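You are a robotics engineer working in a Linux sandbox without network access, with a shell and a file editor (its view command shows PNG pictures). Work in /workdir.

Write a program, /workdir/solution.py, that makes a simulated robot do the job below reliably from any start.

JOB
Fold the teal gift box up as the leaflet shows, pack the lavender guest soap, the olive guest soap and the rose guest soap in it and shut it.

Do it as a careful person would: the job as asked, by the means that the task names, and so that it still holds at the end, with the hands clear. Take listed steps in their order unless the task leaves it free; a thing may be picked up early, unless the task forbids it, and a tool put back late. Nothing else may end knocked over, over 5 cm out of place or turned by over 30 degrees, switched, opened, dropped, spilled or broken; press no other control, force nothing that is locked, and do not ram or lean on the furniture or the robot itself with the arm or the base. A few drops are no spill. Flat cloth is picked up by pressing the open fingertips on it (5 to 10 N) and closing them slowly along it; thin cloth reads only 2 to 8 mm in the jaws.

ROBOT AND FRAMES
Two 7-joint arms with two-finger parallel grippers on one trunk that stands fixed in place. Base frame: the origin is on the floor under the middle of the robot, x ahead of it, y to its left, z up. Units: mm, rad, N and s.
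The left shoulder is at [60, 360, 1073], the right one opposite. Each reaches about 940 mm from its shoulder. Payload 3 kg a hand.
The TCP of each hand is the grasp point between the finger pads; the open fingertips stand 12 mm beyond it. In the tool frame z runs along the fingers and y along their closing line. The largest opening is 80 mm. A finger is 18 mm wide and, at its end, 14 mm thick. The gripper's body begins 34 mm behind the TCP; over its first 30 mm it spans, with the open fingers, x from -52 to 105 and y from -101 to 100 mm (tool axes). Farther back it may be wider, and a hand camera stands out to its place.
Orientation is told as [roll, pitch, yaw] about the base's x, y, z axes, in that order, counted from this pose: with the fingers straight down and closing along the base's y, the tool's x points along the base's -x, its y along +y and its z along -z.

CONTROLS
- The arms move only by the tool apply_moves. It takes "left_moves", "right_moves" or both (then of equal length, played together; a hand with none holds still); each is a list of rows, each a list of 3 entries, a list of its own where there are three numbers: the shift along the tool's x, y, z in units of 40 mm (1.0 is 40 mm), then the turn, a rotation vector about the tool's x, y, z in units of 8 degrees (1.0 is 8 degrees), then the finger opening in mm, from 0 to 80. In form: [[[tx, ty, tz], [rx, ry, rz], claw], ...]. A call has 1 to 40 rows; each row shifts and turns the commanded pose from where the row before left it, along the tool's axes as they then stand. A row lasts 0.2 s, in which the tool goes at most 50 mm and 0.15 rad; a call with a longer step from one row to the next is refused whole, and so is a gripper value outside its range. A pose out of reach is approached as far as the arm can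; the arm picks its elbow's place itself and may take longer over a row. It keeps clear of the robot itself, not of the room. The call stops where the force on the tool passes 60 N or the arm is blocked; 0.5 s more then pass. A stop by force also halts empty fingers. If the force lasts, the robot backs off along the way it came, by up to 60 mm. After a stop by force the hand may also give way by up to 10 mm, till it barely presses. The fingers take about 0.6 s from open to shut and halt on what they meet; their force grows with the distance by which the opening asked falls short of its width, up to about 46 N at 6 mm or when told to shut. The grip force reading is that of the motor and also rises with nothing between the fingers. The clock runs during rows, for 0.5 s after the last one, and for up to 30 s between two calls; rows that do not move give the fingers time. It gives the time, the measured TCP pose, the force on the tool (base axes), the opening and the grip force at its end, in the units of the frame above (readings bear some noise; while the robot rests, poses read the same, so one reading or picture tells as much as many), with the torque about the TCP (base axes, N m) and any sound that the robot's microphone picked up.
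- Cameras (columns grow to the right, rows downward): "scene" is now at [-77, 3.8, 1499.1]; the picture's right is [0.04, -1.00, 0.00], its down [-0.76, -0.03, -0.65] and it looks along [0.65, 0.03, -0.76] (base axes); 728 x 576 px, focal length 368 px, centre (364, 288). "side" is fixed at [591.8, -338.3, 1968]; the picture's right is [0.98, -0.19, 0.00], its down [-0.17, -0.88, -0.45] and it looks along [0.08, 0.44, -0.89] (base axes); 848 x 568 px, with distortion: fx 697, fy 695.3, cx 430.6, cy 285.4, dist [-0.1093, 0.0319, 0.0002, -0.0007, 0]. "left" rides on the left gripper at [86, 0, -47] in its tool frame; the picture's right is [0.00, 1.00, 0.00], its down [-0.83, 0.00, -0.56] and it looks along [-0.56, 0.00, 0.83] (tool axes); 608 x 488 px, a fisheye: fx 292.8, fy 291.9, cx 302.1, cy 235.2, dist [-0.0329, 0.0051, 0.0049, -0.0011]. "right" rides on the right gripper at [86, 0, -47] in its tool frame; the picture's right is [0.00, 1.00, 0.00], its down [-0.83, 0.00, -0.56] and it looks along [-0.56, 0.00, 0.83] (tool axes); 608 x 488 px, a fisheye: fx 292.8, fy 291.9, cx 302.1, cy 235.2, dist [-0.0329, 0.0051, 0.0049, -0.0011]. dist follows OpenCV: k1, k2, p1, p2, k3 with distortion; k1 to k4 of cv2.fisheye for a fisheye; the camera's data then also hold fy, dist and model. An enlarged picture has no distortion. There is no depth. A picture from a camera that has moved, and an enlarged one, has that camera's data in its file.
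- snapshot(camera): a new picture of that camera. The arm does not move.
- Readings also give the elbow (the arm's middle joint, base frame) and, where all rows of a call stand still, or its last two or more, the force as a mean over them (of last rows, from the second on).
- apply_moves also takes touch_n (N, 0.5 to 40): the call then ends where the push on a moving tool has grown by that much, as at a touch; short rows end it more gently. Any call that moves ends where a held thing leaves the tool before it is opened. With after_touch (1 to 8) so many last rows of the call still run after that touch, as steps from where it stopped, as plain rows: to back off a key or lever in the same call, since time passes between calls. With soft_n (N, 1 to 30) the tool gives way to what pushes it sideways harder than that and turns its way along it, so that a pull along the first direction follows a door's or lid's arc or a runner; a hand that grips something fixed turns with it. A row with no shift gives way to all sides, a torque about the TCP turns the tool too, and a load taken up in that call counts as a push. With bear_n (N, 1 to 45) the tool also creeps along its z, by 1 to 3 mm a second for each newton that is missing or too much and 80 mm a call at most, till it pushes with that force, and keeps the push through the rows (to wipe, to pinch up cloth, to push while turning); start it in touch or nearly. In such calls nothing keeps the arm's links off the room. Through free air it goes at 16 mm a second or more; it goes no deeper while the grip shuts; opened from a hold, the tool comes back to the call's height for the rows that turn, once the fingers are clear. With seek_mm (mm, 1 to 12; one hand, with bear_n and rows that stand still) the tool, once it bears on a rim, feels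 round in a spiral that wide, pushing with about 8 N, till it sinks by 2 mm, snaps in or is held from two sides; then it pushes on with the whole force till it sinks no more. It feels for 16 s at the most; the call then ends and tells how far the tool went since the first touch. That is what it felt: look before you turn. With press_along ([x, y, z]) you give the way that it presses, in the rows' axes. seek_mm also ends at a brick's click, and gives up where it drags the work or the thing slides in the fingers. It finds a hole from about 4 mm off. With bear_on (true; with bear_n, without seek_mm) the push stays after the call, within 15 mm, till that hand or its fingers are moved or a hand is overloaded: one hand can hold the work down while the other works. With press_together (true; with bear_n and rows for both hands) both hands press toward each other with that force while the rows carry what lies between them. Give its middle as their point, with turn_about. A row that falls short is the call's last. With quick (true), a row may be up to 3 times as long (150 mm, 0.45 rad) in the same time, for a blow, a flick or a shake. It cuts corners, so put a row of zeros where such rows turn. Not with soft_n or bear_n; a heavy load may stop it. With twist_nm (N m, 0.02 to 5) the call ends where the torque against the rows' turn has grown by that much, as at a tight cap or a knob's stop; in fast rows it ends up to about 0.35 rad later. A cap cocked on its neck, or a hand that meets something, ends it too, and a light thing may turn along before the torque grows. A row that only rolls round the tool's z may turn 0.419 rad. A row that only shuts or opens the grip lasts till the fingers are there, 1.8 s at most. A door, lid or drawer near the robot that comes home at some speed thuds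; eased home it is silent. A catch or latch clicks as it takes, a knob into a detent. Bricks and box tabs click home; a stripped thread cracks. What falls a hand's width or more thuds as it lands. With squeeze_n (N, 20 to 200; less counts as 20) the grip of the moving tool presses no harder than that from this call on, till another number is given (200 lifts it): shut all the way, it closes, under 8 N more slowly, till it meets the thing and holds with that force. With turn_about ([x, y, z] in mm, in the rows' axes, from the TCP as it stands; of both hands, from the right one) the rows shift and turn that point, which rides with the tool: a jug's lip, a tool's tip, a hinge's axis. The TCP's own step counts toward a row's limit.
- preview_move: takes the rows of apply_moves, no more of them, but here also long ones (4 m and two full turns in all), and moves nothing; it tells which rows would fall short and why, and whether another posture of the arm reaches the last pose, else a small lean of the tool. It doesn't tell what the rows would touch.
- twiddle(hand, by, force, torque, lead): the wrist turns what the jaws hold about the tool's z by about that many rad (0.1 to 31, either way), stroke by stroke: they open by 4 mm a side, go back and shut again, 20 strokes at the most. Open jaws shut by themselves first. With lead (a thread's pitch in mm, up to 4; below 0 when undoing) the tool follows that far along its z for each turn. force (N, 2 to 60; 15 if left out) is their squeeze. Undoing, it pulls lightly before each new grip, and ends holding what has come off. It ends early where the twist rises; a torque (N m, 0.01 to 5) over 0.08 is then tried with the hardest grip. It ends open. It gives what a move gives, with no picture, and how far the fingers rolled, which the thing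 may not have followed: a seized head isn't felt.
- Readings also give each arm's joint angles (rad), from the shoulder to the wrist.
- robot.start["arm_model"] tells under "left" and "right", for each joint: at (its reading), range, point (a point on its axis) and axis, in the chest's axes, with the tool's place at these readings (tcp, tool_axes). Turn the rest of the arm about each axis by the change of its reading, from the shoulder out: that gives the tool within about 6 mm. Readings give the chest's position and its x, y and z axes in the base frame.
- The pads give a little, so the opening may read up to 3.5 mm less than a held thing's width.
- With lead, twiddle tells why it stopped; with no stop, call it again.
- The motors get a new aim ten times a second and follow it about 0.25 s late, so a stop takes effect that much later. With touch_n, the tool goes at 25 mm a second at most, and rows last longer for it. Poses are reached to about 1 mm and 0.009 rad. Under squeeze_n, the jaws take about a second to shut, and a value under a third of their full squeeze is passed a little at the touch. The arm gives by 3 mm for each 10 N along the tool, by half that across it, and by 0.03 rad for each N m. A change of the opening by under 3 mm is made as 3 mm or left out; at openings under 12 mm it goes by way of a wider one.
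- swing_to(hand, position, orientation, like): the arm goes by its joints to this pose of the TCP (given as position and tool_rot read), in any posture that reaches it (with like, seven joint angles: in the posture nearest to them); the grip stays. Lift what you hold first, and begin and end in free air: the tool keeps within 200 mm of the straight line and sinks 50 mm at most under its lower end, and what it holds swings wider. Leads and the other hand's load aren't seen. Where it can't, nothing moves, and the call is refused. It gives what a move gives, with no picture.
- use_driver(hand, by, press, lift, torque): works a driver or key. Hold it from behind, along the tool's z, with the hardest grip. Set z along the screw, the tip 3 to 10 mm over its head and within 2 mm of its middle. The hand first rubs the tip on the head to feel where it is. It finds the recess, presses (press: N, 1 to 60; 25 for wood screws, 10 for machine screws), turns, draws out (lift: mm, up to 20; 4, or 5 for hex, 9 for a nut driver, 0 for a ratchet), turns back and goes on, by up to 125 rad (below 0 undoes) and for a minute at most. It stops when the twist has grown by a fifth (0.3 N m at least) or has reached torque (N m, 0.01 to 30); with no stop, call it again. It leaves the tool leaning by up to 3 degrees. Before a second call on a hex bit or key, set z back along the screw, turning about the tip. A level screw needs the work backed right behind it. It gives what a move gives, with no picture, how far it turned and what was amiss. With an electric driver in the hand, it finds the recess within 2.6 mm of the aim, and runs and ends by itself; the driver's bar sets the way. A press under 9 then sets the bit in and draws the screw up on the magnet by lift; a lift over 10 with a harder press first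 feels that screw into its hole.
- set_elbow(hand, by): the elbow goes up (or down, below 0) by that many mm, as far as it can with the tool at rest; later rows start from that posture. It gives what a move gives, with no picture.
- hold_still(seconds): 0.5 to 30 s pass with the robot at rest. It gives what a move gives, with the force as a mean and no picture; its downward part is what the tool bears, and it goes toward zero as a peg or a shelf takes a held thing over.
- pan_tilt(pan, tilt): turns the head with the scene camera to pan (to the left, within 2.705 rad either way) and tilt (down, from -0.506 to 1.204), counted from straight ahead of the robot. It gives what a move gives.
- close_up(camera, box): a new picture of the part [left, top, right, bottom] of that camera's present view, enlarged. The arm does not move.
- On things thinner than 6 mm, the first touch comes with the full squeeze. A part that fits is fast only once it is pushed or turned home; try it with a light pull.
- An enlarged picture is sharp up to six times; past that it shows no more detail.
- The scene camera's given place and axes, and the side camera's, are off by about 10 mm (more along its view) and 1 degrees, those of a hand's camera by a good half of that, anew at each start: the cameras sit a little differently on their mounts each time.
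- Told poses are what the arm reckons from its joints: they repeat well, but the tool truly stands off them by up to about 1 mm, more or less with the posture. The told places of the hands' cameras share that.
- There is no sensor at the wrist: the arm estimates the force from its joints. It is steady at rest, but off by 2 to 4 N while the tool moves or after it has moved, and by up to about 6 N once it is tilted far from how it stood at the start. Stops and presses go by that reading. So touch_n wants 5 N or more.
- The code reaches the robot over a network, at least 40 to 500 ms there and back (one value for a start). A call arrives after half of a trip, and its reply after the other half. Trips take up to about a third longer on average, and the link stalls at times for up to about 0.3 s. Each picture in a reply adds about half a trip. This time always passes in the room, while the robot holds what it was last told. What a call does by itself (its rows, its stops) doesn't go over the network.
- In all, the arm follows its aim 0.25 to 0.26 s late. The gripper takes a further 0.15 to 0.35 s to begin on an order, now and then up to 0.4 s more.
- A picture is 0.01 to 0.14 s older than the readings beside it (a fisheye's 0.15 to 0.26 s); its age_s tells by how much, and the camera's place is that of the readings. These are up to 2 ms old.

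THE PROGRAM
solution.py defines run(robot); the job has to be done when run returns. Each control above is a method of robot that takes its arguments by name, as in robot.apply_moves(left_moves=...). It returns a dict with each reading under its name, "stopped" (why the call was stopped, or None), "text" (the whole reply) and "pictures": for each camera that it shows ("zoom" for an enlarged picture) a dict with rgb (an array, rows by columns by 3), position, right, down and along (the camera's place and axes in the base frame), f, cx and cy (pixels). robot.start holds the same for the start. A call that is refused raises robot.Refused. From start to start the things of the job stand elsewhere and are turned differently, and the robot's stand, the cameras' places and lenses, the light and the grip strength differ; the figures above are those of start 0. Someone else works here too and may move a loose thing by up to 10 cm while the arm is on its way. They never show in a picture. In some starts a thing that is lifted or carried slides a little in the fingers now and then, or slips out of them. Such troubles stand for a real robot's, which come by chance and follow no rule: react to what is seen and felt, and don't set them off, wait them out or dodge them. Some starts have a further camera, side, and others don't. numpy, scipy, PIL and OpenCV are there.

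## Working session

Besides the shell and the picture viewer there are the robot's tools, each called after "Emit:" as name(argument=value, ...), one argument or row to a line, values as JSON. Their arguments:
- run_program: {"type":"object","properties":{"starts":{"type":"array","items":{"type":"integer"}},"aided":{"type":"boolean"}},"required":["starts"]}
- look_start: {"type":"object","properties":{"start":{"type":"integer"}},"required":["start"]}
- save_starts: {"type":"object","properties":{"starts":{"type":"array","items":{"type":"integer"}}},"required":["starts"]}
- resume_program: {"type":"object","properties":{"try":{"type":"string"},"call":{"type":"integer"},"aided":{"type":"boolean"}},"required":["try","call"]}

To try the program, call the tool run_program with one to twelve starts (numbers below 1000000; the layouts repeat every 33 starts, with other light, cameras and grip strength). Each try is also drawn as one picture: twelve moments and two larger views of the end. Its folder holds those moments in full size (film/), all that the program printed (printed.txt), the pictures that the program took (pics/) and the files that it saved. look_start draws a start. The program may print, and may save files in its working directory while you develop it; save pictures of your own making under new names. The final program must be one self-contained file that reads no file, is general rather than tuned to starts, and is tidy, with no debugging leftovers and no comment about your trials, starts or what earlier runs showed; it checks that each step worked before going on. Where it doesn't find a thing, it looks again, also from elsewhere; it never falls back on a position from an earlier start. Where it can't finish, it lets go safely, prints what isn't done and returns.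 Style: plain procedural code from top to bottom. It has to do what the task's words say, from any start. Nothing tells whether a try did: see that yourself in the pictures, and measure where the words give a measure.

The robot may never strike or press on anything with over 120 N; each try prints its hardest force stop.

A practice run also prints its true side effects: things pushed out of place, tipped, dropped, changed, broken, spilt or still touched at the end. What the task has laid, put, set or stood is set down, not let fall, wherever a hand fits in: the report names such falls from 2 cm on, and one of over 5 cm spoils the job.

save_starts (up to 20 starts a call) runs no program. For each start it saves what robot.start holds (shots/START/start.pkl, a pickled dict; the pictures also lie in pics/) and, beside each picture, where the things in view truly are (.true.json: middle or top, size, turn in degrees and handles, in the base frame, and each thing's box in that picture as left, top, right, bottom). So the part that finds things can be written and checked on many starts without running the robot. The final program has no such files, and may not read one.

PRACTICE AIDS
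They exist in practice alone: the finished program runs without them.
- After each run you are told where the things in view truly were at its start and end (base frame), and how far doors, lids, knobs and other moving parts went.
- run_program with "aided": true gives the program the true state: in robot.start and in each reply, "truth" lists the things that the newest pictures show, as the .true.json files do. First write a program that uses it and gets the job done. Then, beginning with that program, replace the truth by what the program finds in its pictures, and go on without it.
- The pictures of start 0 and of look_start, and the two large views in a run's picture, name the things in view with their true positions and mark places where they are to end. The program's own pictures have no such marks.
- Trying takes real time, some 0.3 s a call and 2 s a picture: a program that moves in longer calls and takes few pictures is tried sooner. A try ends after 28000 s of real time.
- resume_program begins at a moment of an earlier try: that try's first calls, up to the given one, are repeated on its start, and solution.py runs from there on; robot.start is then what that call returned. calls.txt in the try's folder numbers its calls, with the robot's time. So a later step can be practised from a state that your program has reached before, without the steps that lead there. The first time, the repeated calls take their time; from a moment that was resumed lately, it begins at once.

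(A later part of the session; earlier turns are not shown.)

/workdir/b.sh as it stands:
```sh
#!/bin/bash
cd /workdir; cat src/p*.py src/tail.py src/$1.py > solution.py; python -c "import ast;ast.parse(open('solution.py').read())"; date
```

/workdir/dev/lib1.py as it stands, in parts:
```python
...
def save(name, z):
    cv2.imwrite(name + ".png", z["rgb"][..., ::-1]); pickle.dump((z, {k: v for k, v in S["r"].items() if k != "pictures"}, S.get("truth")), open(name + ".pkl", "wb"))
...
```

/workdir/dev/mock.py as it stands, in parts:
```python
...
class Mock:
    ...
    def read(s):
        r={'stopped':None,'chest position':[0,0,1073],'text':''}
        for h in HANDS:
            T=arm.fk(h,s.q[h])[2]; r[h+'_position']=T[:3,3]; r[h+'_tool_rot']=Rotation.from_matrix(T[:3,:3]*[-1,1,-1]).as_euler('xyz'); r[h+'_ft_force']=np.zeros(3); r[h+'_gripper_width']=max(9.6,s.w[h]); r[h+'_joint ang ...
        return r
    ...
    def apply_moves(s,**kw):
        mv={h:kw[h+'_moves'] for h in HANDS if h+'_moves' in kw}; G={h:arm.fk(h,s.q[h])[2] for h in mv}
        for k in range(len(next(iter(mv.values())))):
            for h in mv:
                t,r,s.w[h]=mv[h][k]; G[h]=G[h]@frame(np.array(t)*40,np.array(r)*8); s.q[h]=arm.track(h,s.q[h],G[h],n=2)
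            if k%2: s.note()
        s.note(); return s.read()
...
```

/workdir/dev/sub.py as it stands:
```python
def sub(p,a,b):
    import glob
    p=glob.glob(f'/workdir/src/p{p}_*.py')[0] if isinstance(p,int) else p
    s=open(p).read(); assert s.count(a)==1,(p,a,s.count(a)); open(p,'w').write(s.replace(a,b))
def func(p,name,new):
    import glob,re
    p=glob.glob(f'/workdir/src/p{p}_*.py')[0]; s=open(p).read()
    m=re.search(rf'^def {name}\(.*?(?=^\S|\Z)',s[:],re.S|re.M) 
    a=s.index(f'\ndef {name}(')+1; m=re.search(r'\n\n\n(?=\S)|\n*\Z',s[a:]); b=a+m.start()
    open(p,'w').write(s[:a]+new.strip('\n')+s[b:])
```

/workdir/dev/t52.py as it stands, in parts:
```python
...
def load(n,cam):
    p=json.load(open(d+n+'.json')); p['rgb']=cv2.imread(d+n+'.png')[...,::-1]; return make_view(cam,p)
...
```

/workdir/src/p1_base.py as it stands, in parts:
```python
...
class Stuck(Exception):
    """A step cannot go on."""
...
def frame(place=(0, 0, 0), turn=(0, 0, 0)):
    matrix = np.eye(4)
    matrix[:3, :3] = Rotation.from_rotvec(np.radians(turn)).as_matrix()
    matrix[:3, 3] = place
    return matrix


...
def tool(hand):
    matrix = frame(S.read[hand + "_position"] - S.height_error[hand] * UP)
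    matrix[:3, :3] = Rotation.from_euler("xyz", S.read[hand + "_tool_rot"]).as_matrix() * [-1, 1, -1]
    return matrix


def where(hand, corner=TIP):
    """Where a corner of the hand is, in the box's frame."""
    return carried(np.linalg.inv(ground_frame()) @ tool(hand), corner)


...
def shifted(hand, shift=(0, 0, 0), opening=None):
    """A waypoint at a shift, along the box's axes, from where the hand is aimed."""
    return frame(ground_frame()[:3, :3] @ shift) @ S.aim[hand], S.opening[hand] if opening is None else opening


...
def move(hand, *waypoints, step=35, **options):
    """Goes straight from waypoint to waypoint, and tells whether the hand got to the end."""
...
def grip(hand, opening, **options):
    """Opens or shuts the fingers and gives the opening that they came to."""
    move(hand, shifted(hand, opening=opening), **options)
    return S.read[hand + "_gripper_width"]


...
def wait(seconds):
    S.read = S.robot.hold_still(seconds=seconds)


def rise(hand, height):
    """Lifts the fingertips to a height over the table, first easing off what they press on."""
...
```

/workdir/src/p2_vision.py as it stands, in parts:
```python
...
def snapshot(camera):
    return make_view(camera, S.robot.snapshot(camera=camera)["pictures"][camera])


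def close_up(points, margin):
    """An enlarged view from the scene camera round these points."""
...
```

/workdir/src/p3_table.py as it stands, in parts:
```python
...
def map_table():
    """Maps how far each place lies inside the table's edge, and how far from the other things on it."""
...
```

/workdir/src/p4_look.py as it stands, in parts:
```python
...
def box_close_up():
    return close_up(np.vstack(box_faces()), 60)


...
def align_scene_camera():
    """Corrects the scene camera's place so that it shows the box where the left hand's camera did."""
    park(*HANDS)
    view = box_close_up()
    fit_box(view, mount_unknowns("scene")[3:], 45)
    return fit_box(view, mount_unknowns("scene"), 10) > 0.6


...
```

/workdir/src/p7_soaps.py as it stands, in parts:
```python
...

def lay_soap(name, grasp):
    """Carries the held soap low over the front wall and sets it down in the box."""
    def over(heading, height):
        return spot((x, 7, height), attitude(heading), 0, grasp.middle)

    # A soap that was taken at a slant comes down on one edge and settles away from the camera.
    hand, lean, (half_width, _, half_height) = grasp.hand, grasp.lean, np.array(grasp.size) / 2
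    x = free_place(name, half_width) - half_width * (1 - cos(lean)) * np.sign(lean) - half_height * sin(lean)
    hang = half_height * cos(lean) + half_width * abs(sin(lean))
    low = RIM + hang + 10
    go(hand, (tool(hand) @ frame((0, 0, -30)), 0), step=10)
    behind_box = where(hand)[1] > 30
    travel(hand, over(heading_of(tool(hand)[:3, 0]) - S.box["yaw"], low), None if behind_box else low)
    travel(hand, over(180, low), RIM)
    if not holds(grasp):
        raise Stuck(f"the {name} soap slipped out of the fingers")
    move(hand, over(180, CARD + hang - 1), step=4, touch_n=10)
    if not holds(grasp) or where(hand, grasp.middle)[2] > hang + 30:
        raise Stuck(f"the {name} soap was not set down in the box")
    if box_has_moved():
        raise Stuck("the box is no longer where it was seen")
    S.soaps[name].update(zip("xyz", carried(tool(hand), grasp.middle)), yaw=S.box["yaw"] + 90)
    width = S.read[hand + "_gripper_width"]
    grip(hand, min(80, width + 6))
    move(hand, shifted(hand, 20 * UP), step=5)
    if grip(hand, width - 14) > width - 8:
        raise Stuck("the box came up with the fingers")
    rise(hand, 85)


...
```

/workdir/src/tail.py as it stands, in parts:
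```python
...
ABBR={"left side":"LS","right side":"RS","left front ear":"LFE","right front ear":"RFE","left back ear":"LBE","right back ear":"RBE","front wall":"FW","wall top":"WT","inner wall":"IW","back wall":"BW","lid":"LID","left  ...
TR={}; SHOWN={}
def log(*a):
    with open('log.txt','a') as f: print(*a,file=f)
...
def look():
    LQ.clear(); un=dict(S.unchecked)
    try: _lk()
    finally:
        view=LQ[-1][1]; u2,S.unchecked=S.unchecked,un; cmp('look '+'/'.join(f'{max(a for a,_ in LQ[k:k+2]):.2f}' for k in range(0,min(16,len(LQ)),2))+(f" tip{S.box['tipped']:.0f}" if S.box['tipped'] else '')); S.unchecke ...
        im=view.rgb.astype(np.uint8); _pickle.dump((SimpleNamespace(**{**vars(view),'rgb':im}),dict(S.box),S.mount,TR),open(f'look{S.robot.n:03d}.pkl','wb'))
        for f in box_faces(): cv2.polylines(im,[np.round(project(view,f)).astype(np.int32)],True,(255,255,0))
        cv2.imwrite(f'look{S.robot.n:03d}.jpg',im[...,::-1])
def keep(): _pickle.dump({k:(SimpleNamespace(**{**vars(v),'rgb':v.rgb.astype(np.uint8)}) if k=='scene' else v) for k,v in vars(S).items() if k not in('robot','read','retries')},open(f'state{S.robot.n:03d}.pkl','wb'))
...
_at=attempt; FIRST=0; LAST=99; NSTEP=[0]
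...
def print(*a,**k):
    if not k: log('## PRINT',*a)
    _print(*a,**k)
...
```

Emit:
resume_program(
  try="123_start1120",
  call=453,
  aided=true,
)

```text
start 1120: the program ran to its end; ended at 927 s after 12 calls; force stops 0; side effects: guest soap rose is still touched; picture: runs/125_start1120/film.png
truly, at the start (base frame, mm): teal gift box middle [480.0, 136.0, 746.0], turned -99.0 degrees; lavender guest soap middle [604.0, -171.0, 765.0], turned 110.0 degrees; teal gift box inside top [482.0, 136.0, 747.0], turned -99.0 degrees; olive guest soap middle [535.0, -192.0, 765.0], turned 107.0 degrees; rose guest soap middle [466.0, -213.0, 765.0], turned 104.0 degrees; hand towel middle [527.0, -481.0, 1177.0], its own corners [[406.0, -482.0, 1049.0], [644.0, -493.0, 1051.0], [642.0, -470.0, 1059.0], [409.0, -471.0, 1060.0]], 6% lying open; soap drying board middle [535.0, -192.0, 749.0], turned 107.0 degrees; teal gift box lid middle [644.0, 110.0, 746.0], turned to -0.0 degrees (shut 90.0, open 0.0); teal gift box back wall middle [565.0, 123.0, 746.0], turned to -0.0 degrees (shut 90.0, open 0.0); teal gift box left lid wing middle [664.0, 218.0, 746.0], turned to 0.0 degrees (shut 90.0, open 0.0); teal gift box left back ear middle [583.0, 242.0, 746.0], turned to 0.0 degrees (shut 90.0, open 0.0); teal gift box lid flap middle [719.0, 99.0, 746.0], turned to 0.0 degrees (shut 90.0, open 0.0); teal gift box right lid wing middle [630.0, 2.0, 746.0], turned to 0.0 degrees (shut 90.0, open 0.0); teal gift box right back ear middle [546.0, 4.0, 746.0], turned to 0.0 degrees (shut 90.0, open 0.0); teal gift box left side middle [499.0, 255.0, 746.0], turned to 0.0 degrees (shut 90.0, open 0.0); teal gift box right side middle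 [461.0, 17.0, 746.0], turned to 0.0 degrees (shut 90.0, open 0.0)
truly, at the end (base frame, mm): teal gift box middle [538.0, 99.0, 746.0], turned 10.0 degrees; lavender guest soap middle [577.0, 114.0, 758.0], turned 99.0 degrees; teal gift box inside top [538.0, 101.0, 747.0], turned 10.0 degrees; olive guest soap middle [536.0, 107.0, 758.0], turned 99.0 degrees; rose guest soap middle [493.0, 109.0, 838.0], turned 99.0 degrees; teal gift box wall top middle [548.0, 42.0, 794.0], turned to 92.0 degrees (shut 90.0, open 0.0); teal gift box left back ear middle [459.0, 146.0, 770.0], turned to 86.4 degrees (shut 90.0, open 0.0); teal gift box left side middle [443.0, 82.0, 770.0], turned to 89.4 degrees (shut 90.0, open 0.0); teal gift box inner wall middle [547.0, 45.0, 770.0], turned to 87.1 degrees (shut 90.0, open 0.0); teal gift box left front ear middle [482.0, 30.0, 770.0], turned to 89.6 degrees (shut 90.0, open 0.0); teal gift box front wall middle [549.0, 38.0, 770.0], turned to 89.4 degrees (shut 90.0, open 0.0); teal gift box back wall middle [524.0, 178.0, 761.0], turned to 39.3 degrees (shut 90.0, open 0.0); teal gift box right back ear middle [596.0, 170.0, 770.0], turned to 87.7 degrees (shut 90.0, open 0.0); teal gift box left lid wing middle [425.0, 215.0, 827.0], turned to 92.9 degrees (shut 90.0, open 0.0); teal gift box lid middle [513.0, 240.0, 812.0], turned to -0.4 degrees (shut 90.0, open 0.0); teal gift box right side middle [633.0, 116.0, 770.0], turned to 89.4 degrees (shut 90.0, open 0.0)
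truly, parts that move: teal gift box lid turns from 90 (shut) to 0 (open) degrees: -0 at the start, -0.4 to -0 on the way, -0.4 at the end; teal gift box back wall turns from 90 (shut) to 0 (open) degrees: -0 at the start, -0 to 39.3 on the way, 39.3 at the end; teal gift box left lid wing turns from 90 (shut) to 0 (open) degrees: 0 at the start, 0 to 92.9 on the way, 92.9 at the end; teal gift box left back ear turns from 90 (shut) to 0 (open) degrees: 0 at the start, 0 to 86.4 on the way, 86.4 at the end; teal gift box lid flap turns from 90 (shut) to 0 (open) degrees: 0 at the start, 0 to 60.3 on the way, 60.3 at the end; teal gift box right lid wing turns from 90 (shut) to 0 (open) degrees: 0 at the start, 0 to 93.8 on the way, 93.8 at the end; teal gift box right back ear turns from 90 (shut) to 0 (open) degrees: 0 at the start, 0 to 87.7 on the way, 87.7 at the end; teal gift box left side turns from 90 (shut) to 0 (open) degrees: 0 at the start, 0 to 89.4 on the way, 89.4 at the end
[('teal gif', [538.0, 99.0, 746.0], [193.0, 123.0, 3.0], 10.0, 0), ('rose gue', [494.0, 103.0, 759.0], [60.0, 36.0, 21.0], 99.0, 2)]
[507.3, 102.1, 787.8] 65.4 0.1 [-0.2, 2.0, -0.2] None None [('teal gif', [538.0, 99.0, 746.0], [193.0, 123.0, 3.0], 10.0, 0), ('rose gue', [494.0, 103.0, 778.0], [60.0, 36.0, 21.0], 99.0, 2)]
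[507.3, 102.1, 787.5] 59.7 26.2 [-0.2, 1.9, 0.3] None None [('teal gif', [538.0, 99.0, 746.0], [193.0, 123.0, 3.0], 10.0, 0), ('rose gue', [494.0, 100.0, 778.0], [60.0, 36.0, 21.0], 99.0, 2)]
[507.3, 102.1, 787.5] 59.7 25.9 [-0.2, 1.8, 0.3] None None [('teal gif', [538.0, 99.0, 746.0], [193.0, 123.0, 3.0], 10.0, 0), ('rose gue', [495.0, 100.0, 778.0], [60.0, 36.0, 21.0], 99.0, 2)]
[506.9, 101.8, 807.4] 59.7 26.3 [2.2, 1.3, -0.8] None None [('teal gif', [538.0, 99.0, 746.0], [193.0, 123.0, 3.0], 10.0, 0), ('rose gue', [494.0, 100.0, 798.0], [60.0, 36.0, 21.0], 99.0, 2)]
[507.0, 101.9, 807.3] 78.7 0.0 [2.2, 1.2, -0.8] None None [('teal gif', [538.0, 99.0, 746.0], [193.0, 123.0, 3.0], 10.0, 0), ('rose gue', [493.0, 109.0, 798.0], [60.0, 36.0, 21.0], 99.0, 3)]
[506.5, 102.2, 847.5] 78.7 0.1 [2.3, 1.2, -0.5] None None [('teal gif', [538.0, 99.0, 746.0], [193.0, 123.0, 3.0], 10.0, 0), ('rose gue', [492.0, 109.0, 838.0], [60.0, 36.0, 21.0], 99.0, 3)]
```

```bash
cd /workdir && python - <<'E'
from PIL import Image
import glob
fs=sorted(glob.glob('/workdir/runs/125_start1120/pics/*right.png'))
Image.open(fs[-1]).crop((100,240,560,470)).resize((1840,920),Image.BICUBIC).save('/tmp/a.png')
E
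cat > solution.py <<'E'
import numpy as np
def run(robot):
    def truth(r):
        return [(t['name'][:4],np.round(t['centre'],1).tolist(),t.get('yaw'),t.get('tilt')) for t in r.get('truth') or [] if 'rose' in t['name'] or t['name']=='teal gift box']
    def do(tag,rows,**k):
        r=robot.apply_moves(right_moves=rows,**k)
        t=truth(robot.snapshot(camera='right'))
        print(tag,r['right_position'],r['right_gripper_width'],r['right_ft_force'],(r['stopped'] or '')[:60],r.get('heard'),t)
        return r,t
    def up(w):
        r,t=do('up',[[[0,0,-0.1],[0,0,0],w]]*5)
        return t[-1][1][2]<762
    def down(w,n=5): do('down',[[[0,0,0.1],[0,0,0],w]]*n,touch_n=10)
    do('press',[[[0,0,0.05],[0,0,0],65.4]]*2,touch_n=10)
    if up(65.4): return
    robot.close_up(camera='right',box=[340,300,460,400])
    down(65.4,8)
    if up(65.4): return
    down(65.4,6)
    do('pitch',[[[0,0,0],[0,0.5,0],65.4]]*2+[[[0,0,0],[0,-0.5,0],65.4]]*4+[[[0,0,0],[0,0.5,0],65.4]]*2)
    if up(65.4): return
E
```

```text
(no output)
```

View /tmp/a.png

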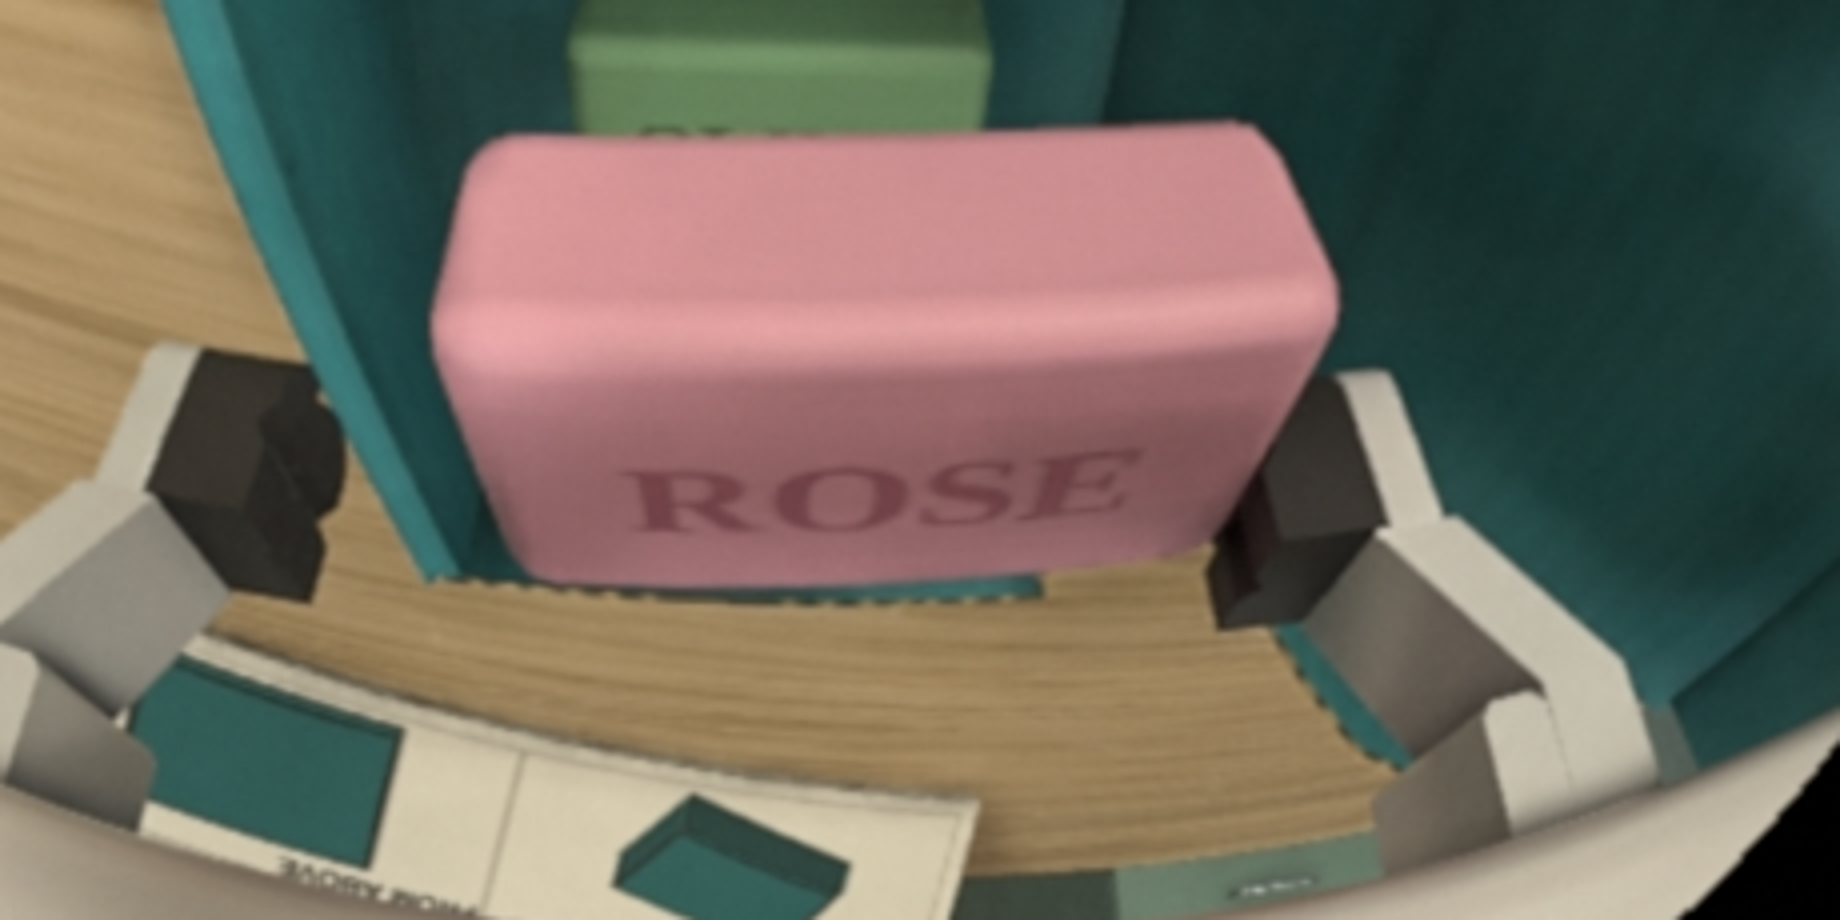

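Emit:
resume_program(
  try="123_start1120",
  call=453,
  aided=true,
)

```text
start 1120: the program ran to its end; ended at 931 s after 15 calls; force stops 0; side effects: none; picture: runs/126_start1120/film.png
truly, at the start (base frame, mm): teal gift box middle [480.0, 136.0, 746.0], turned -99.0 degrees; lavender guest soap middle [604.0, -171.0, 765.0], turned 110.0 degrees; teal gift box inside top [482.0, 136.0, 747.0], turned -99.0 degrees; olive guest soap middle [535.0, -192.0, 765.0], turned 107.0 degrees; rose guest soap middle [466.0, -213.0, 765.0], turned 104.0 degrees; hand towel middle [527.0, -481.0, 1177.0], its own corners [[406.0, -482.0, 1049.0], [644.0, -493.0, 1051.0], [642.0, -470.0, 1059.0], [409.0, -471.0, 1060.0]], 6% lying open; soap drying board middle [535.0, -192.0, 749.0], turned 107.0 degrees; teal gift box lid middle [644.0, 110.0, 746.0], turned to -0.0 degrees (shut 90.0, open 0.0); teal gift box back wall middle [565.0, 123.0, 746.0], turned to -0.0 degrees (shut 90.0, open 0.0); teal gift box left lid wing middle [664.0, 218.0, 746.0], turned to 0.0 degrees (shut 90.0, open 0.0); teal gift box left back ear middle [583.0, 242.0, 746.0], turned to 0.0 degrees (shut 90.0, open 0.0); teal gift box lid flap middle [719.0, 99.0, 746.0], turned to 0.0 degrees (shut 90.0, open 0.0); teal gift box right lid wing middle [630.0, 2.0, 746.0], turned to 0.0 degrees (shut 90.0, open 0.0); teal gift box right back ear middle [546.0, 4.0, 746.0], turned to 0.0 degrees (shut 90.0, open 0.0); teal gift box left side middle [499.0, 255.0, 746.0], turned to 0.0 degrees (shut 90.0, open 0.0); teal gift box right side middle [461.0, 17.0, 746.0], turned to 0.0 degrees (shut 90.0, open 0.0)
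truly, at the end (base frame, mm): teal gift box middle [537.0, 99.0, 746.0], turned 10.0 degrees; lavender guest soap middle [577.0, 114.0, 758.0], turned 99.0 degrees; teal gift box inside top [537.0, 101.0, 747.0], turned 10.0 degrees; olive guest soap middle [535.0, 106.0, 758.0], turned 99.0 degrees; rose guest soap middle [495.0, 102.0, 758.0], turned 99.0 degrees; teal gift box left back ear middle [458.0, 146.0, 770.0], turned to 85.7 degrees (shut 90.0, open 0.0); teal gift box left side middle [442.0, 82.0, 770.0], turned to 89.4 degrees (shut 90.0, open 0.0); teal gift box inner wall middle [547.0, 45.0, 770.0], turned to 87.2 degrees (shut 90.0, open 0.0); teal gift box wall top middle [548.0, 42.0, 794.0], turned to 92.0 degrees (shut 90.0, open 0.0); teal gift box front wall middle [548.0, 38.0, 770.0], turned to 89.4 degrees (shut 90.0, open 0.0); teal gift box left front ear middle [481.0, 30.0, 770.0], turned to 89.6 degrees (shut 90.0, open 0.0); teal gift box back wall middle [523.0, 178.0, 761.0], turned to 39.3 degrees (shut 90.0, open 0.0); teal gift box right back ear middle [595.0, 170.0, 770.0], turned to 87.7 degrees (shut 90.0, open 0.0); teal gift box right side middle [632.0, 116.0, 770.0], turned to 89.4 degrees (shut 90.0, open 0.0); teal gift box lid middle [512.0, 240.0, 812.0], turned to -0.4 degrees (shut 90.0, open 0.0); teal gift box left lid wing middle [424.0, 214.0, 827.0], turned to 92.9 degrees (shut 90.0, open 0.0)
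truly, parts that move: teal gift box lid turns from 90 (shut) to 0 (open) degrees: -0 at the start, -0.4 to -0 on the way, -0.4 at the end; teal gift box back wall turns from 90 (shut) to 0 (open) degrees: -0 at the start, -0 to 39.3 on the way, 39.3 at the end; teal gift box left lid wing turns from 90 (shut) to 0 (open) degrees: 0 at the start, 0 to 92.9 on the way, 92.9 at the end; teal gift box left back ear turns from 90 (shut) to 0 (open) degrees: 0 at the start, 0 to 86.4 on the way, 85.7 at the end; teal gift box lid flap turns from 90 (shut) to 0 (open) degrees: 0 at the start, 0 to 0 on the way, 0 at the end; teal gift box right lid wing turns from 90 (shut) to 0 (open) degrees: 0 at the start, 0 to 93.8 on the way, 93.8 at the end; teal gift box right back ear turns from 90 (shut) to 0 (open) degrees: 0 at the start, 0 to 87.7 on the way, 87.7 at the end; teal gift box left side turns from 90 (shut) to 0 (open) degrees: 0 at the start, 0 to 89.4 on the way, 89.4 at the end
press [507.6, 103.4, 768.3] 65.4 [0.5, 1.6, 10.2]  None [('teal', [538.0, 99.0, 746.0], 10.0, 0), ('rose', [494.0, 104.0, 760.0], 99.0, 3)]
up [506.8, 102.2, 784.1] 65.4 [1.7, -0.1, 1.5]  None [('teal', [538.0, 99.0, 746.0], 10.0, 0), ('rose', [494.0, 103.0, 774.0], 99.0, 2)]
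down [507.5, 103.2, 768.7] 65.4 [-0.5, 0.6, 2.6] stopped in row 7 (right hand): the force on the tool changed None [('teal', [538.0, 99.0, 746.0], 10.0, 0), ('rose', [494.0, 104.0, 759.0], 99.0, 2)]
up [507.1, 102.6, 788.0] 65.4 [0.5, 0.1, 1.2]  None [('teal', [538.0, 99.0, 746.0], 10.0, 0), ('rose', [494.0, 103.0, 778.0], 99.0, 2)]
down [507.9, 103.2, 768.6] 65.4 [2.3, 0.2, 7.6]  None [('teal', [538.0, 99.0, 746.0], 10.0, 0), ('rose', [495.0, 104.0, 759.0], 99.0, 2)]
pitch [507.2, 102.7, 764.4] 65.4 [0.0, 1.7, -1.2]  None [('teal', [537.0, 99.0, 746.0], 10.0, 0), ('rose', [495.0, 102.0, 758.0], 99.0, 0)]
up [507.2, 102.8, 784.5] 65.4 [0.7, 1.3, 0.4]  None [('teal', [537.0, 99.0, 746.0], 10.0, 0), ('rose', [495.0, 102.0, 758.0], 99.0, 0)]
```

```bash
cd /workdir && wc -c src/m3.py src/m1.py; head -c 2500 src/m3.py; echo; echo ------; cat src/p4_look.py; grep -n "FOR_WALLS\|FOR_LID\|FOR_WINGS" src/p3*.py
```

```text
280 src/m3.py
  1 src/m1.py
281 total
_bm=box_has_moved; NB=[0]
def box_has_moved():
    NB[0]+=1
    if NB[0]==1: S.box['y']+=40
    v=box_close_up(); f=box_field(v); log('## moved?',match_outline(v,f,box_faces,4)[1],(silhouette(v,box_faces())>0)[f>0].mean())
    r=_bm()
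    if NB[0]==1: S.box['y']-=40
    return r

------
# ---------------------------------------------------------------- finding the box

def mount_unknowns(camera):
    return [(S.mount[camera], k, 10 if k < 3 else 1) for k in range(6)]


def box_field(view):
    """A view's tealness, with allowance for a warm colour cast on the box."""
    colours = view.rgb[(silhouette(view, box_faces()) > 0) & (tealness(view.rgb, 1.3) > 5)]
    if len(colours) < 2000:
        return tealness(view.rgb)
    red, green, blue = np.median(colours, 0)
    return tealness(view.rgb, min(TEAL_RATIO, 0.75 * (green + blue) / 2 / (red + 1)))


def fit_box(view, unknowns, reach):
    return fit(view, box_field(view), box_faces, unknowns, reach)


def box_close_up():
    return close_up(np.vstack(box_faces()), 60)


def view_from_above(hand, point, aside=0, turn=0, height=185):
    """A view of a point on the table from the hand's camera."""
    out = point[:2] - SHOULDER[hand]
    heading = heading_of(out) + 180
    out = out + (85 * toward(heading + turn) + aside * toward(heading + 90))[:2]
    place = SHOULDER[hand] + out * np.clip(length(out), 330, 740) / length(out)
    viewpoint = spot((*place, S.box["z"] + height), attitude(heading + turn), 80, within=np.eye(4))
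    travel(hand, viewpoint, elbow_out=False)
    return snapshot(hand)


def views_of_the_table():
    """One view after another, for as long as something is not found."""
    S.scene = snapshot("scene")
    yield S.scene
    for hand, x, y in (("right", 560, -200), ("left", 650, 50), ("left", 600, 350)):
        yield view_from_above(hand, np.array([x, y]), height=230)
        park(hand)


def read_creases(view, panels):
    """Finds how far these panels are folded, up to the angles given, and gives the share of the outline seen."""
    teal = box_field(view) > 0
    for name, most in 3 * list(panels.items()):
        scores = {}
        for S.box[name] in np.linspace(0, most, 19):
            scores[S.box[name]] = overlap(view, box_faces(), teal) + S.box[name] / 20000
        S.box[name] = max(scores, key=scores.get)
    return fit_box(view, place_unknowns(S.box) + [(S.box, name, 1) for name in panels], 8)


def expect(angles):
    """Notes how far panels are about to be folded, for the next look to check."""
    S.box.update(angles)
    S.unchecked.update(angles)


def half_folded():
    return {name: angle / 2 for name, angle in S.unchecked.items() if name in PANELS}


def match_box():
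    """Tries the box as expected, a little out of place and half folded. Gives the best share seen and that box."""
    park(*HANDS)
    before, view, trials = dict(S.box), box_close_up(), []
    panels = {name: angle for name, angle in S.unchecked.items() if name in PANELS}
    stances = (0, 1) if "tipped" in S.unchecked else [S.box["tipped"]]
    for shape, tipped, reach in product(({}, half_folded()), stances, (5, 30)):
        S.box.update({**before, **shape}, tipped=tipped)
        fit_box(view, place_unknowns(S.box), reach)
        trials.append((read_creases(view, panels) - 0.03 * bool(shape), dict(S.box)))
    S.box.update(before)
    return best_of(trials)


def look():
    """Finds where the box is now, and how far the panels that were last worked on are folded."""
    if 0 < S.box["back wall"] < BACK_BEND + 3 and not S.box["tipped"]:
        S.unchecked.setdefault("back wall", BACK_BEND)  # it sags under the open lid's weight
    before, sprung = dict(S.box), {**S.box, **half_folded()}
    trials = [(0.65, None), match_box()]
    if best_of(trials)[0] < 0.78:
        loose = {name: before[name] for name in PANELS if before[name] not in (0, 90)}
        if before["tipped"]:
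            loose.pop("back wall", None)
        if before["back wall"]:
            loose["tipped"] = 1
        S.unchecked = {**loose, **S.unchecked}
        trials.append(match_box())
        for view in views_of_the_table():
            for shape in (before, sprung):
                S.box.update(shape)
                trials += [match_box()] if search_box(view, True) else []
            if best_of(trials)[1]:
                break
    found = best_of(trials)[1]
    S.box.update(found or before)
    if not found:
        raise Stuck("the box is not to be seen as it should be")
    S.unchecked = {}


def box_has_moved():
    """Whether the box has left its known place, as far as that shows with an arm over it."""
    view = box_close_up()
    field = box_field(view)
    astray = (field > 0) & (silhouette(view, box_faces()) == 0)
    return astray.sum() > 0.05 * (field > 0).sum() and match_outline(view, field, box_faces, 4)[1] < 0.3


def align_scene_camera():
    """Corrects the scene camera's place so that it shows the box where the left hand's camera did."""
    park(*HANDS)
    view = box_close_up()
    fit_box(view, mount_unknowns("scene")[3:], 45)
    return fit_box(view, mount_unknowns("scene"), 10) > 0.6


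def survey():
    """Finds the flat blank, feels the table's height, and uses the blank to correct the cameras' places."""
    S.mount = {camera: np.zeros(6) for camera in ("scene", *HANDS)}
    for hand in HANDS:
        out = tool(hand)[:2, 3] - SHOULDER[hand]
        go(hand, (frame((*(out * (340 / length(out) - 1)), 0)) @ tool(hand), 80))
    park(*HANDS)
    if not any(search_box(view, view.camera != "scene") for view in views_of_the_table()):
        raise Stuck("the flat box is nowhere to be seen")
    park(*HANDS)
    first_view = box_close_up()
    fit_box(first_view, place_unknowns(S.box) + [(S.box, "z", 50)], 15)
    middle = carried(ground_frame(), BALANCE)
    travel("left", spot(middle + 70 * UP, attitude(180), 0, within=np.eye(4)))
    touch_down("left", 120, step=4)
    first_touch = where("left")[2]
    rise("left", first_touch + 8)
    touch_down("left", 30, step=1)
    if abs(where("left")[2] - first_touch) > 1.5:
        raise Stuck("two touches on the flat box do not agree")
    S.box["z"] += where("left")[2] - CARD - TOUCH_GAP

    views = [view_from_above("left", middle, aside, turn) for aside, turn in ((100, 50), (-100, 50), (0, -110))]
    fit_box(views[2], place_unknowns(S.box), 45)
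    for width in np.geomspace(25, 3, 8):
        matches = [match_outline(view, box_field(view), box_faces, width) for view in views]
        adjust(place_unknowns(S.box) + mount_unknowns("left"), [misses for misses, _ in matches], width / 3)
    if (min(share for _, share in matches) < 0.5 or not align_scene_camera()
            or match_outline(first_view, box_field(first_view), box_faces, 8)[1] < 0.6):
        raise Stuck("the views of the flat box do not agree")
    map_table()


18:FOR_WALLS = {"yaw": -90, "room": BLANK + [(180, -90), (180, 0), (180, 90), (70, -200)],
23:FOR_WINGS = {"yaw": 90, "tipped": 1, "room": TRAY + [(170, 182), (60, 300)], "support": [(96, -30), (85, 215)],
25:FOR_LID = {"yaw": 0, "tipped": 0, "room": TRAY + [(40, -110), (0, 300)], "support": [(70, -62), (70, 200)],
137:    best = (remaining(places[0]) + min(150, risk(merit(places[0], FOR_WALLS))), None)
```

```bash
cd /workdir && sed -n '/^FOR_WALLS/,$p' src/p3_table.py | sed -n 1,200p
```

```text
FOR_WALLS = {"yaw": -90, "room": BLANK + [(180, -90), (180, 0), (180, 90), (70, -200)],
             "support": [(50, -38), (96, 0), (96, 220)],
             "left": [(-50, 98), (-165, 90), (-150, -63)], "right": [(65, 0), (150, 90), (150, -63), (60, -185)]}
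TRAY = [(98, -63), (98, -20), (98, 25), (98, 70), (98, 115), (129, 155), (132, 200), (75, 263), (25, 263),
        (0, 150), (0, 30), (0, -63), (50, -63)]
FOR_WINGS = {"yaw": 90, "tipped": 1, "room": TRAY + [(170, 182), (60, 300)], "support": [(96, -30), (85, 215)],
             "left": [(0, 70), (150, 182), (40, 143)], "right": [(-108, 195), (-150, 182), (-60, 290)]}
FOR_LID = {"yaw": 0, "tipped": 0, "room": TRAY + [(40, -110), (0, 300)], "support": [(70, -62), (70, 200)],
           "left": [(45, 0), (-45, 0), (0, 330)], "right": [(45, 0), (-45, 0), (0, -200)]}


def distance_from(mask, pitch=CELL):
    return cv2.distanceTransform((~mask).astype(np.uint8), cv2.DIST_L2, 5) * pitch


def broad_parts(mask, width):
    return cv2.morphologyEx(mask.astype(np.uint8), cv2.MORPH_OPEN, np.ones((width, width)))


def map_table():
    """Maps how far each place lies inside the table's edge, and how far from the other things on it."""
    cells = MAP_CORNER + CELL * np.indices(MAP_SIZE).T
    pixels = project(S.scene, np.insert(cells.astype(float), 2, S.box["z"], -1))
    from_box = distance_from(sample(silhouette(S.scene, box_faces()), pixels, 0) > 0.5)
    colour = np.log(cv2.blur(sample(S.scene.rgb, pixels, 0), (3, 3)) + 1)
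    colour -= np.median(colour[(from_box > 15) & (from_box < 60)], 0)
    shade = colour.mean(-1)
    bare = (length(colour - shade[..., None]) < 0.12) & (shade > -0.35) | (from_box < 15)
    labels = cv2.connectedComponents(broad_parts(bare, 13), connectivity=4)[1]
    top = ((labels == np.median(labels[from_box == 0])) & (from_box > 50)).astype(np.uint8)
    top = cv2.fillConvexPoly(top, cv2.convexHull(cv2.findNonZero(top)), 1) > 0
    S.inside = distance_from(~top) - distance_from(top)
    S.room = distance_from(broad_parts((S.inside > 20) & ~bare, 6) > 0)


def mapped(table_map, points):
    cells = np.clip((points - MAP_CORNER) / CELL + 0.5, 0, np.array(MAP_SIZE) - 1).astype(int)
    return table_map[cells[..., 1], cells[..., 0]]


def box_place():
    return np.array([S.box["x"], S.box["y"], S.box["yaw"]])


def laid(places, points):
    """Where points of the box's plan lie on the table, for each of its places (x, y, yaw)."""
    x, y, yaw = np.moveaxis(places, -1, 0)[..., None]
    a, b = np.asarray(points).T
    return np.stack([x + a * cos(yaw) - b * sin(yaw), y + a * sin(yaw) + b * cos(yaw)], -1)


def mirrored(points):
    return points + [(-x, y) for x, y in points]


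def reach_margin(hand, points):
    distance = length(points - SHOULDER[hand])
    return np.minimum(np.minimum(790 - distance, distance - 312), points[..., 0] - 290)


def table_margin(places, needs):
    """By how many mm each place gives the room and the support that a stage of the work needs."""
    room = mapped(S.room, laid(places, mirrored(needs["room"]))).min(-1) - BOARD_BORDER
    return np.minimum(room, mapped(S.inside, laid(places, mirrored(needs["support"]))).min(-1) - 10)


def merit(places, needs):
    """How well each place suits a stage of the work: about its least margin in mm."""
    margins = [table_margin(places, needs), np.full(places.shape[:-1], 50)]
    margins += [reach_margin(hand, laid(places, needs[hand])).min(-1) for hand in HANDS]
    between_arms = np.mean([heading_of(places[..., :2] - SHOULDER[hand]) for hand in HANDS], 0)
    askew = wrap(places[..., 2] - between_arms - needs["yaw"])
    return -8 * np.logaddexp.reduce(-np.array(margins) / 8) - (askew / 8) ** 2


def best_place(needs, slid=True):
    """The best place for a stage of the work, with a straight way free if the box is to be slid there."""
    places = np.mgrid[380:860:10, -250:500:10, -20:51:5].reshape(3, -1).T + [0, 0, needs["yaw"]]
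    merits = merit(places, needs)
    way = places - box_place()
    way[:, 2] = wrap(way[:, 2])
    for part in (0.2, 0.4, 0.6, 0.8) if slid else ():
        room = mapped(S.room, laid(box_place() + part * way, mirrored(TRAY))).min(-1)
        merits += np.minimum(0, room - BOARD_BORDER - 10)
    return places[np.argmax(merits - length(way) / 100)].astype(float)


def push_result(contact, heading, distance):
    """How a push on a point of the flat blank shifts and turns it, in the box's frame."""
    arm = np.append(contact, 0) - BALANCE
    spin = np.cross(arm, toward(heading)) / FRICTION_RADIUS ** 2
    travel_of_middle = distance / length(toward(heading) + np.cross(spin, arm))
    turn = np.degrees(spin * travel_of_middle)
    result = frame(travel_of_middle * toward(heading + turn[2] / 2)) @ turned_about(BALANCE, turn)
    return np.append(result[:2, 3], turn[2])


def plan_push(goal):
    """The first of the few pushes that bring the flat blank nearest to a place, or None if none would help."""
    pushes = [(contact, inward, inward + slant, distance, lean)
              for x, y, normal in PUSH_POINTS for contact, inward in (((x, y), normal), ((-x, y), 180 - normal))
              for slant, distance, lean in product((-20, 0, 20), (12, 25, 45, 75, 110), (0, 16))]
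    contacts, inwards, _, _, leans = map(np.array, zip(*pushes))
    fingers = contacts - 25 * toward(inwards)[:, :2]
    wrists = fingers + REACH_PER_DEGREE * leans[:, None] * toward(inwards)[:, :2]
    halves, results = (np.array([push_result(contact, heading, part * distance)
                                 for contact, _, heading, distance, _ in pushes]) for part in (0.5, 1))

    def after(places, changes):
        return np.dstack([laid(places, changes[:, :2]), places[:, 2:] + changes[:, 2]])

    def remaining(places):
        off = places - goal
        return np.hypot(length(off[..., :2]), 2.6 * wrap(off[..., 2]))

    def risk(margin):
        return np.maximum(0, 30 - margin) ** 2 / 20

    places, spent, firsts = box_place()[None], np.zeros(1), None
    best = (remaining(places[0]) + min(150, risk(merit(places[0], FOR_WALLS))), None)
    for _ in range(7):
        ends = after(places, results)
        margin = np.minimum(table_margin(ends, ON_THE_WAY), table_margin(after(places, halves), ON_THE_WAY))
        margin = np.minimum(margin, mapped(S.room, laid(places, fingers)) - BOARD_BORDER)
        starts = laid(places, wrists)
        strokes = np.array([starts, starts + ends[..., :2] - places[:, None, :2]])
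        reaches = np.array([reach_margin(hand, strokes).min(0) for hand in HANDS])
        too_far = reaches.max(0) < (10 if firsts is None else 25)
        if firsts is None:
            too_far |= [contact in S.failed_pushes for contact, *_ in pushes]
            pushes = [(HANDS[k], *push) for k, push in zip(reaches[:, 0].argmax(0), pushes)]
        costs = (spent[:, None] + 5 + leans + risk(margin) + 1000 * too_far).ravel()
        ends = ends.reshape(-1, 3)
        order = np.argsort(costs + remaining(ends))[:3000]
        order = order[np.sort(np.unique(np.round(ends[order] / [14, 14, 5]), axis=0, return_index=True)[1])][:100]
        firsts = order if firsts is None else firsts[order // len(pushes)]
        places, spent = ends[order], costs[order]
        best = min(best, (spent[0] + remaining(places)[0], pushes[firsts[0]]), key=lambda plan: plan[0])
    return best[1]
```

```bash
cd /workdir && python - <<'E'
exec(open('dev/sub.py').read())
sub(7,'''    width = S.read[hand + "_gripper_width"]
    grip(hand, min(80, width + 6))
    move(hand, shifted(hand, 20 * UP), step=5)
    if grip(hand, width - 14) > width - 8:
        raise Stuck("the box came up with the fingers")
    rise(hand, 85)
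''','''    release_soap(hand)
    rise(hand, 85)
''')
sub(7,'''def lay_soap(name, grasp):''','''def release_soap(hand):
    """Opens the fingers and feels whether the soap stays down. One that clings to a pad is rocked off on the floor."""
    width, down = S.read[hand + "_gripper_width"], tool(hand)
    opening = min(80, width + 6)
    for rock in (0, 8, 10, 12):
        if rock:
            move(hand, (down, S.opening[hand]), step=4, touch_n=10)
        grip(hand, opening)
        if rock:
            move(hand, *[(down @ frame((0, 0, 4), (0, tilt, 0)), opening) for tilt in (0, rock, 0, -rock, 0)], step=2)
        move(hand, (frame(20 * UP) @ down, opening), step=5)
        if grip(hand, width - 14) < width - 8:
            return
    raise Stuck("the soap came up with the fingers")


def lay_soap(name, grasp):''')
E
cat > src/m4.py <<'E'
def from_truth():
    r=S.robot.snapshot(camera='scene'); wait(0.5)
    S.mount={c:np.zeros(6) for c in('scene','left','right')}
    S.aim={h:tool(h) for h in HANDS}; S.opening={h:S.read[h+'_gripper_width'] for h in HANDS}
    T=TR['box']; S.box.update(x=T['centre'][0],y=T['centre'][1],z=T['centre'][2]-1.5,yaw=T['yaw'])
    S.scene=snapshot('scene'); box_close_up()
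    for k in ABBR:
        if 'box '+k in TR:
            a=TR['box '+k]['now']; S.box[k.replace('lid ','') if k!='lid' else k]=90 if abs(a-90)<6 else 0 if a<3 else a
    log('## align',align_scene_camera()); S.scene=snapshot('scene'); map_table(); look()
FIRST=10; LAST=11; N0=257
def attempt(step,*a):
    NSTEP[0]+=1
    if NSTEP[0]==FIRST: from_truth()
    if not FIRST<=NSTEP[0]<=LAST: return
    _at(step,*a); keep(); log('## done',NSTEP[0],step.__name__,S.robot.n,f't{S.robot.t:.0f}')
_pl=play
def play(paths,**o):
    r=_pl(paths,**o)
    if 'left' in paths and where('left')[2]<150:
        k=S.read; S.robot.snapshot(camera='left'); S.read=k; log('   ',[round(TR['box '+k]['now'],1) for k in ('front wall','wall top','inner wall')])
    return r
E
./b.sh m4; grep -n "arm_model" solution.py
```

```text
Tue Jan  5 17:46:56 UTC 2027
268:    model, side = S.arm_model[hand], SIDES[hand]
1642:    S.robot, S.read, S.arm_model = robot, robot.start, robot.start["arm_model"]
1737:    spy=Spy(robot); spy.n=N0; spy.start={'arm_model':None,**spy.start}; _run(spy)
```

```bash
cd /workdir && python - <<'E'
import pickle,glob
f=sorted(glob.glob('shots/*/start.pkl'))[0]
am=pickle.load(open(f,'rb'))['arm_model']
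s=open('src/m4.py').read().replace("    S.mount={c","    S.arm_model=ARM\n    S.mount={c",1)
open('src/m4.py','w').write(f"ARM={am!r}\n"+s)
print(len(repr(am)))
E
./b.sh m4
```

```text
1534
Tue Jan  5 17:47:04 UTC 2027
```

Emit:
resume_program(
  try="123_start1117",
  call=257,
  aided=true,
)

```text
start 1117: the program ran to its end; ended at 591 s after 33 calls; force stops 0; side effects: none; picture: runs/127_start1117/film.png
truly, at the start (base frame, mm): teal gift box middle [691.0, 135.0, 743.0], turned -40.0 degrees; lavender guest soap middle [661.0, -167.0, 762.0], turned 60.0 degrees; teal gift box inside top [692.0, 137.0, 744.0], turned -40.0 degrees; olive guest soap middle [600.0, -128.0, 762.0], turned 57.0 degrees; rose guest soap middle [540.0, -89.0, 762.0], turned 54.0 degrees; hand towel middle [591.0, -427.0, 1174.0], its own corners [[470.0, -423.0, 1046.0], [708.0, -444.0, 1048.0], [707.0, -421.0, 1056.0], [474.0, -412.0, 1057.0]], 6% lying open; teal gift box left front ear middle [542.0, 146.0, 743.0], turned to -0.0 degrees (shut 90.0, open 0.0); teal gift box left side middle [598.0, 213.0, 743.0], turned to 0.0 degrees (shut 90.0, open 0.0); teal gift box front wall middle [635.0, 70.0, 743.0], turned to -0.0 degrees (shut 90.0, open 0.0); teal gift box wall top middle [618.0, 49.0, 743.0], turned to -0.0 degrees (shut 90.0, open 0.0); teal gift box inner wall middle [600.0, 28.0, 743.0], turned to -0.0 degrees (shut 90.0, open 0.0); teal gift box left back ear middle [654.0, 278.0, 743.0], turned to 0.0 degrees (shut 90.0, open 0.0); soap drying board middle [600.0, -128.0, 746.0], turned 57.0 degrees; teal gift box back wall middle [746.0, 201.0, 743.0], turned to -0.0 degrees (shut 90.0, open 0.0); teal gift box left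 lid wing middle [716.0, 335.0, 743.0], turned to 0.0 degrees (shut 90.0, open 0.0); teal gift box right front ear middle [726.0, -9.0, 743.0], turned to -0.0 degrees (shut 90.0, open 0.0)
truly, at the end (base frame, mm): teal gift box middle [560.0, 152.0, 743.0], turned -5.0 degrees; lavender guest soap middle [661.0, -167.0, 762.0], turned 60.0 degrees; teal gift box inside top [561.0, 154.0, 744.0], turned -5.0 degrees; olive guest soap middle [600.0, -128.0, 762.0], turned 57.0 degrees; rose guest soap middle [540.0, -89.0, 762.0], turned 54.0 degrees; hand towel middle [591.0, -427.0, 1174.0], its own corners [[470.0, -423.0, 1046.0], [708.0, -444.0, 1048.0], [707.0, -421.0, 1056.0], [474.0, -412.0, 1057.0]], 6% lying open; teal gift box left lid wing middle [466.0, 330.0, 743.0], turned to 0.0 degrees (shut 90.0, open 0.0); teal gift box lid flap middle [582.0, 394.0, 743.0], turned to 0.0 degrees (shut 90.0, open 0.0); teal gift box left back ear middle [496.0, 218.0, 767.0], turned to 86.4 degrees (shut 90.0, open 0.0); teal gift box lid middle [575.0, 318.0, 743.0], turned to 0.1 degrees (shut 90.0, open 0.0); teal gift box left side middle [464.0, 161.0, 767.0], turned to 89.2 degrees (shut 90.0, open 0.0)
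truly, parts that move: teal gift box left front ear turns from 90 (shut) to 0 (open) degrees: -0 at the start, -1.8 to 127.6 on the way, 89.6 at the end; teal gift box left side turns from 90 (shut) to 0 (open) degrees: 0 at the start, 0 to 135.2 on the way, 89.2 at the end; teal gift box front wall turns from 90 (shut) to 0 (open) degrees: -0 at the start, -0 to 90.5 on the way, 89.4 at the end; teal gift box wall top turns from 90 (shut) to 0 (open) degrees: -0 at the start, -0.8 to 98 on the way, 89.9 at the end; teal gift box inner wall turns from 90 (shut) to 0 (open) degrees: -0 at the start, -0.9 to 112 on the way, 89.3 at the end; teal gift box left back ear turns from 90 (shut) to 0 (open) degrees: 0 at the start, -1.8 to 147.6 on the way, 86.4 at the end; teal gift box back wall turns from 90 (shut) to 0 (open) degrees: -0 at the start, -0.6 to -0 on the way, -0 at the end; teal gift box left lid wing turns from 90 (shut) to 0 (open) degrees: 0 at the start, 0 to 0 on the way, 0 at the end
Not done: folding the back wall, laying the lid on the table, folding a wing, folding a wing, folding the flap, standing the box on its floor, packing the lavender soap, packing the olive soap, packing the rose soap, checking that all soaps are in, shutting the lid
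```

```bash
cd /workdir; cut -c1-200 runs/127_start1117/log.txt
```

```text
258 t0 from_truth LS=89 LBE=86 LID=0 LW=0 FL=0 box=(560,152,743,-5,0) lave=(661,-167,762,60,0) oliv=(600,-128,762,57,0) rose=(540,-89,762,54,0) towel=(470,-423,1046,708,-444,1048,707,-421,1056,474,-41
259 t542 from_truth/wait
260 t542 from_truth/snapshot
261 t542 from_truth/box_close_up/close_up
262 t542 align_scene_camera/box_close_up/close_up
## align False
263 t542 from_truth/snapshot
264 t542 ook/look/match_box/box_close_up/close_up
265 t542 ook/look/match_box/box_close_up/close_up
266 t542 th/look/look/views_of_the_table/snapshot
267 t549 iews_of_the_table/view_from_above/travel R [-125.6 -422.6  306. ] F [ 1  1 -1] g80.1 soap=(600,-128,746,57,0)
268 t551 f_the_table/view_from_above/travel/swing swing right [ 0.3 -0.2  0.   2.6  0.   0.8 -0. ] LFE=90 RFE=90 FW=89 WT=90 IW=89
269 t552 iews_of_the_table/view_from_above/travel R [ -47.4 -383.6  230.2] F [ 0  0 -2] g80.1
270 t552 ws_of_the_table/view_from_above/snapshot
271 t554 rom_truth/look/look/match_box/park/swing swing right [ 0.3 -0.6  0.   2.7  0.   1.1  0.3]
272 t555 om_truth/look/look/match_box/park/travel R [-187.5 -546.9  356.6] F [ 1  1 -2] g80.1
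273 t555 ook/look/match_box/box_close_up/close_up
274 t555 ook/look/match_box/box_close_up/close_up
275 t559 iews_of_the_table/view_from_above/travel L [-134.5   63.5  275.7] F [ 0 -1  0] g79.7 RBE=89 BW=0
276 t565 f_the_table/view_from_above/travel/swing swing left [ 0.4  0.1  0.   2.2 -0.   0.9 -0. ] RS=89
277 t566 iews_of_the_table/view_from_above/travel L [  16.9 -161.3  230.5] F [-1 -1  0] g79.7
278 t566 ws_of_the_table/view_from_above/snapshot
279 t571 rom_truth/look/look/match_box/park/swing swing left [-1.9  1.   2.1  2.6 -0.8  1.3  0.8]
280 t573 om_truth/look/look/match_box/park/travel L [-142.5  299.8  306. ] F [-1  1 -2] g79.7
281 t573 ook/look/match_box/box_close_up/close_up
282 t573 ook/look/match_box/box_close_up/close_up
283 t577 iews_of_the_table/view_from_above/travel L [-88.9 235.7 275.8] F [-1  1  0] g79.7 RW=0
284 t581 f_the_table/view_from_above/travel/swing swing left [-0.  -0.2  0.   2.5  0.   0.8 -0. ]
285 t582 iews_of_the_table/view_from_above/travel L [ -8.5 139.7 230.2] F [-1  0  1] g79.7
286 t582 ws_of_the_table/view_from_above/snapshot
287 t588 rom_truth/look/look/match_box/park/swing swing left [-2.2  1.   2.1  2.6 -0.8  1.3  0.5]
288 t589 om_truth/look/look/match_box/park/travel L [-237.1  295.8  306.5] F [ 1 -2 -1] g79.7
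289 t589 ook/look/match_box/box_close_up/close_up
290 t589 ook/look/match_box/box_close_up/close_up
## look 0.55/0.55/0.56/0.56/0.28/0.28/0.27/0.27 290 t589 [560. 152.  -5.] err [0. 0. 0. 0.] RS=0/89 LFE=0/90 RFE=0/90 RBE=0/89 FW=0/89 WT=0/90 IW=0/89
## PRINT Not done: folding the back wall, laying the lid on the table, folding a wing, folding a wing, folding the flap, standing the box on its floor, packing the lavender soap, packing the olive soa
```

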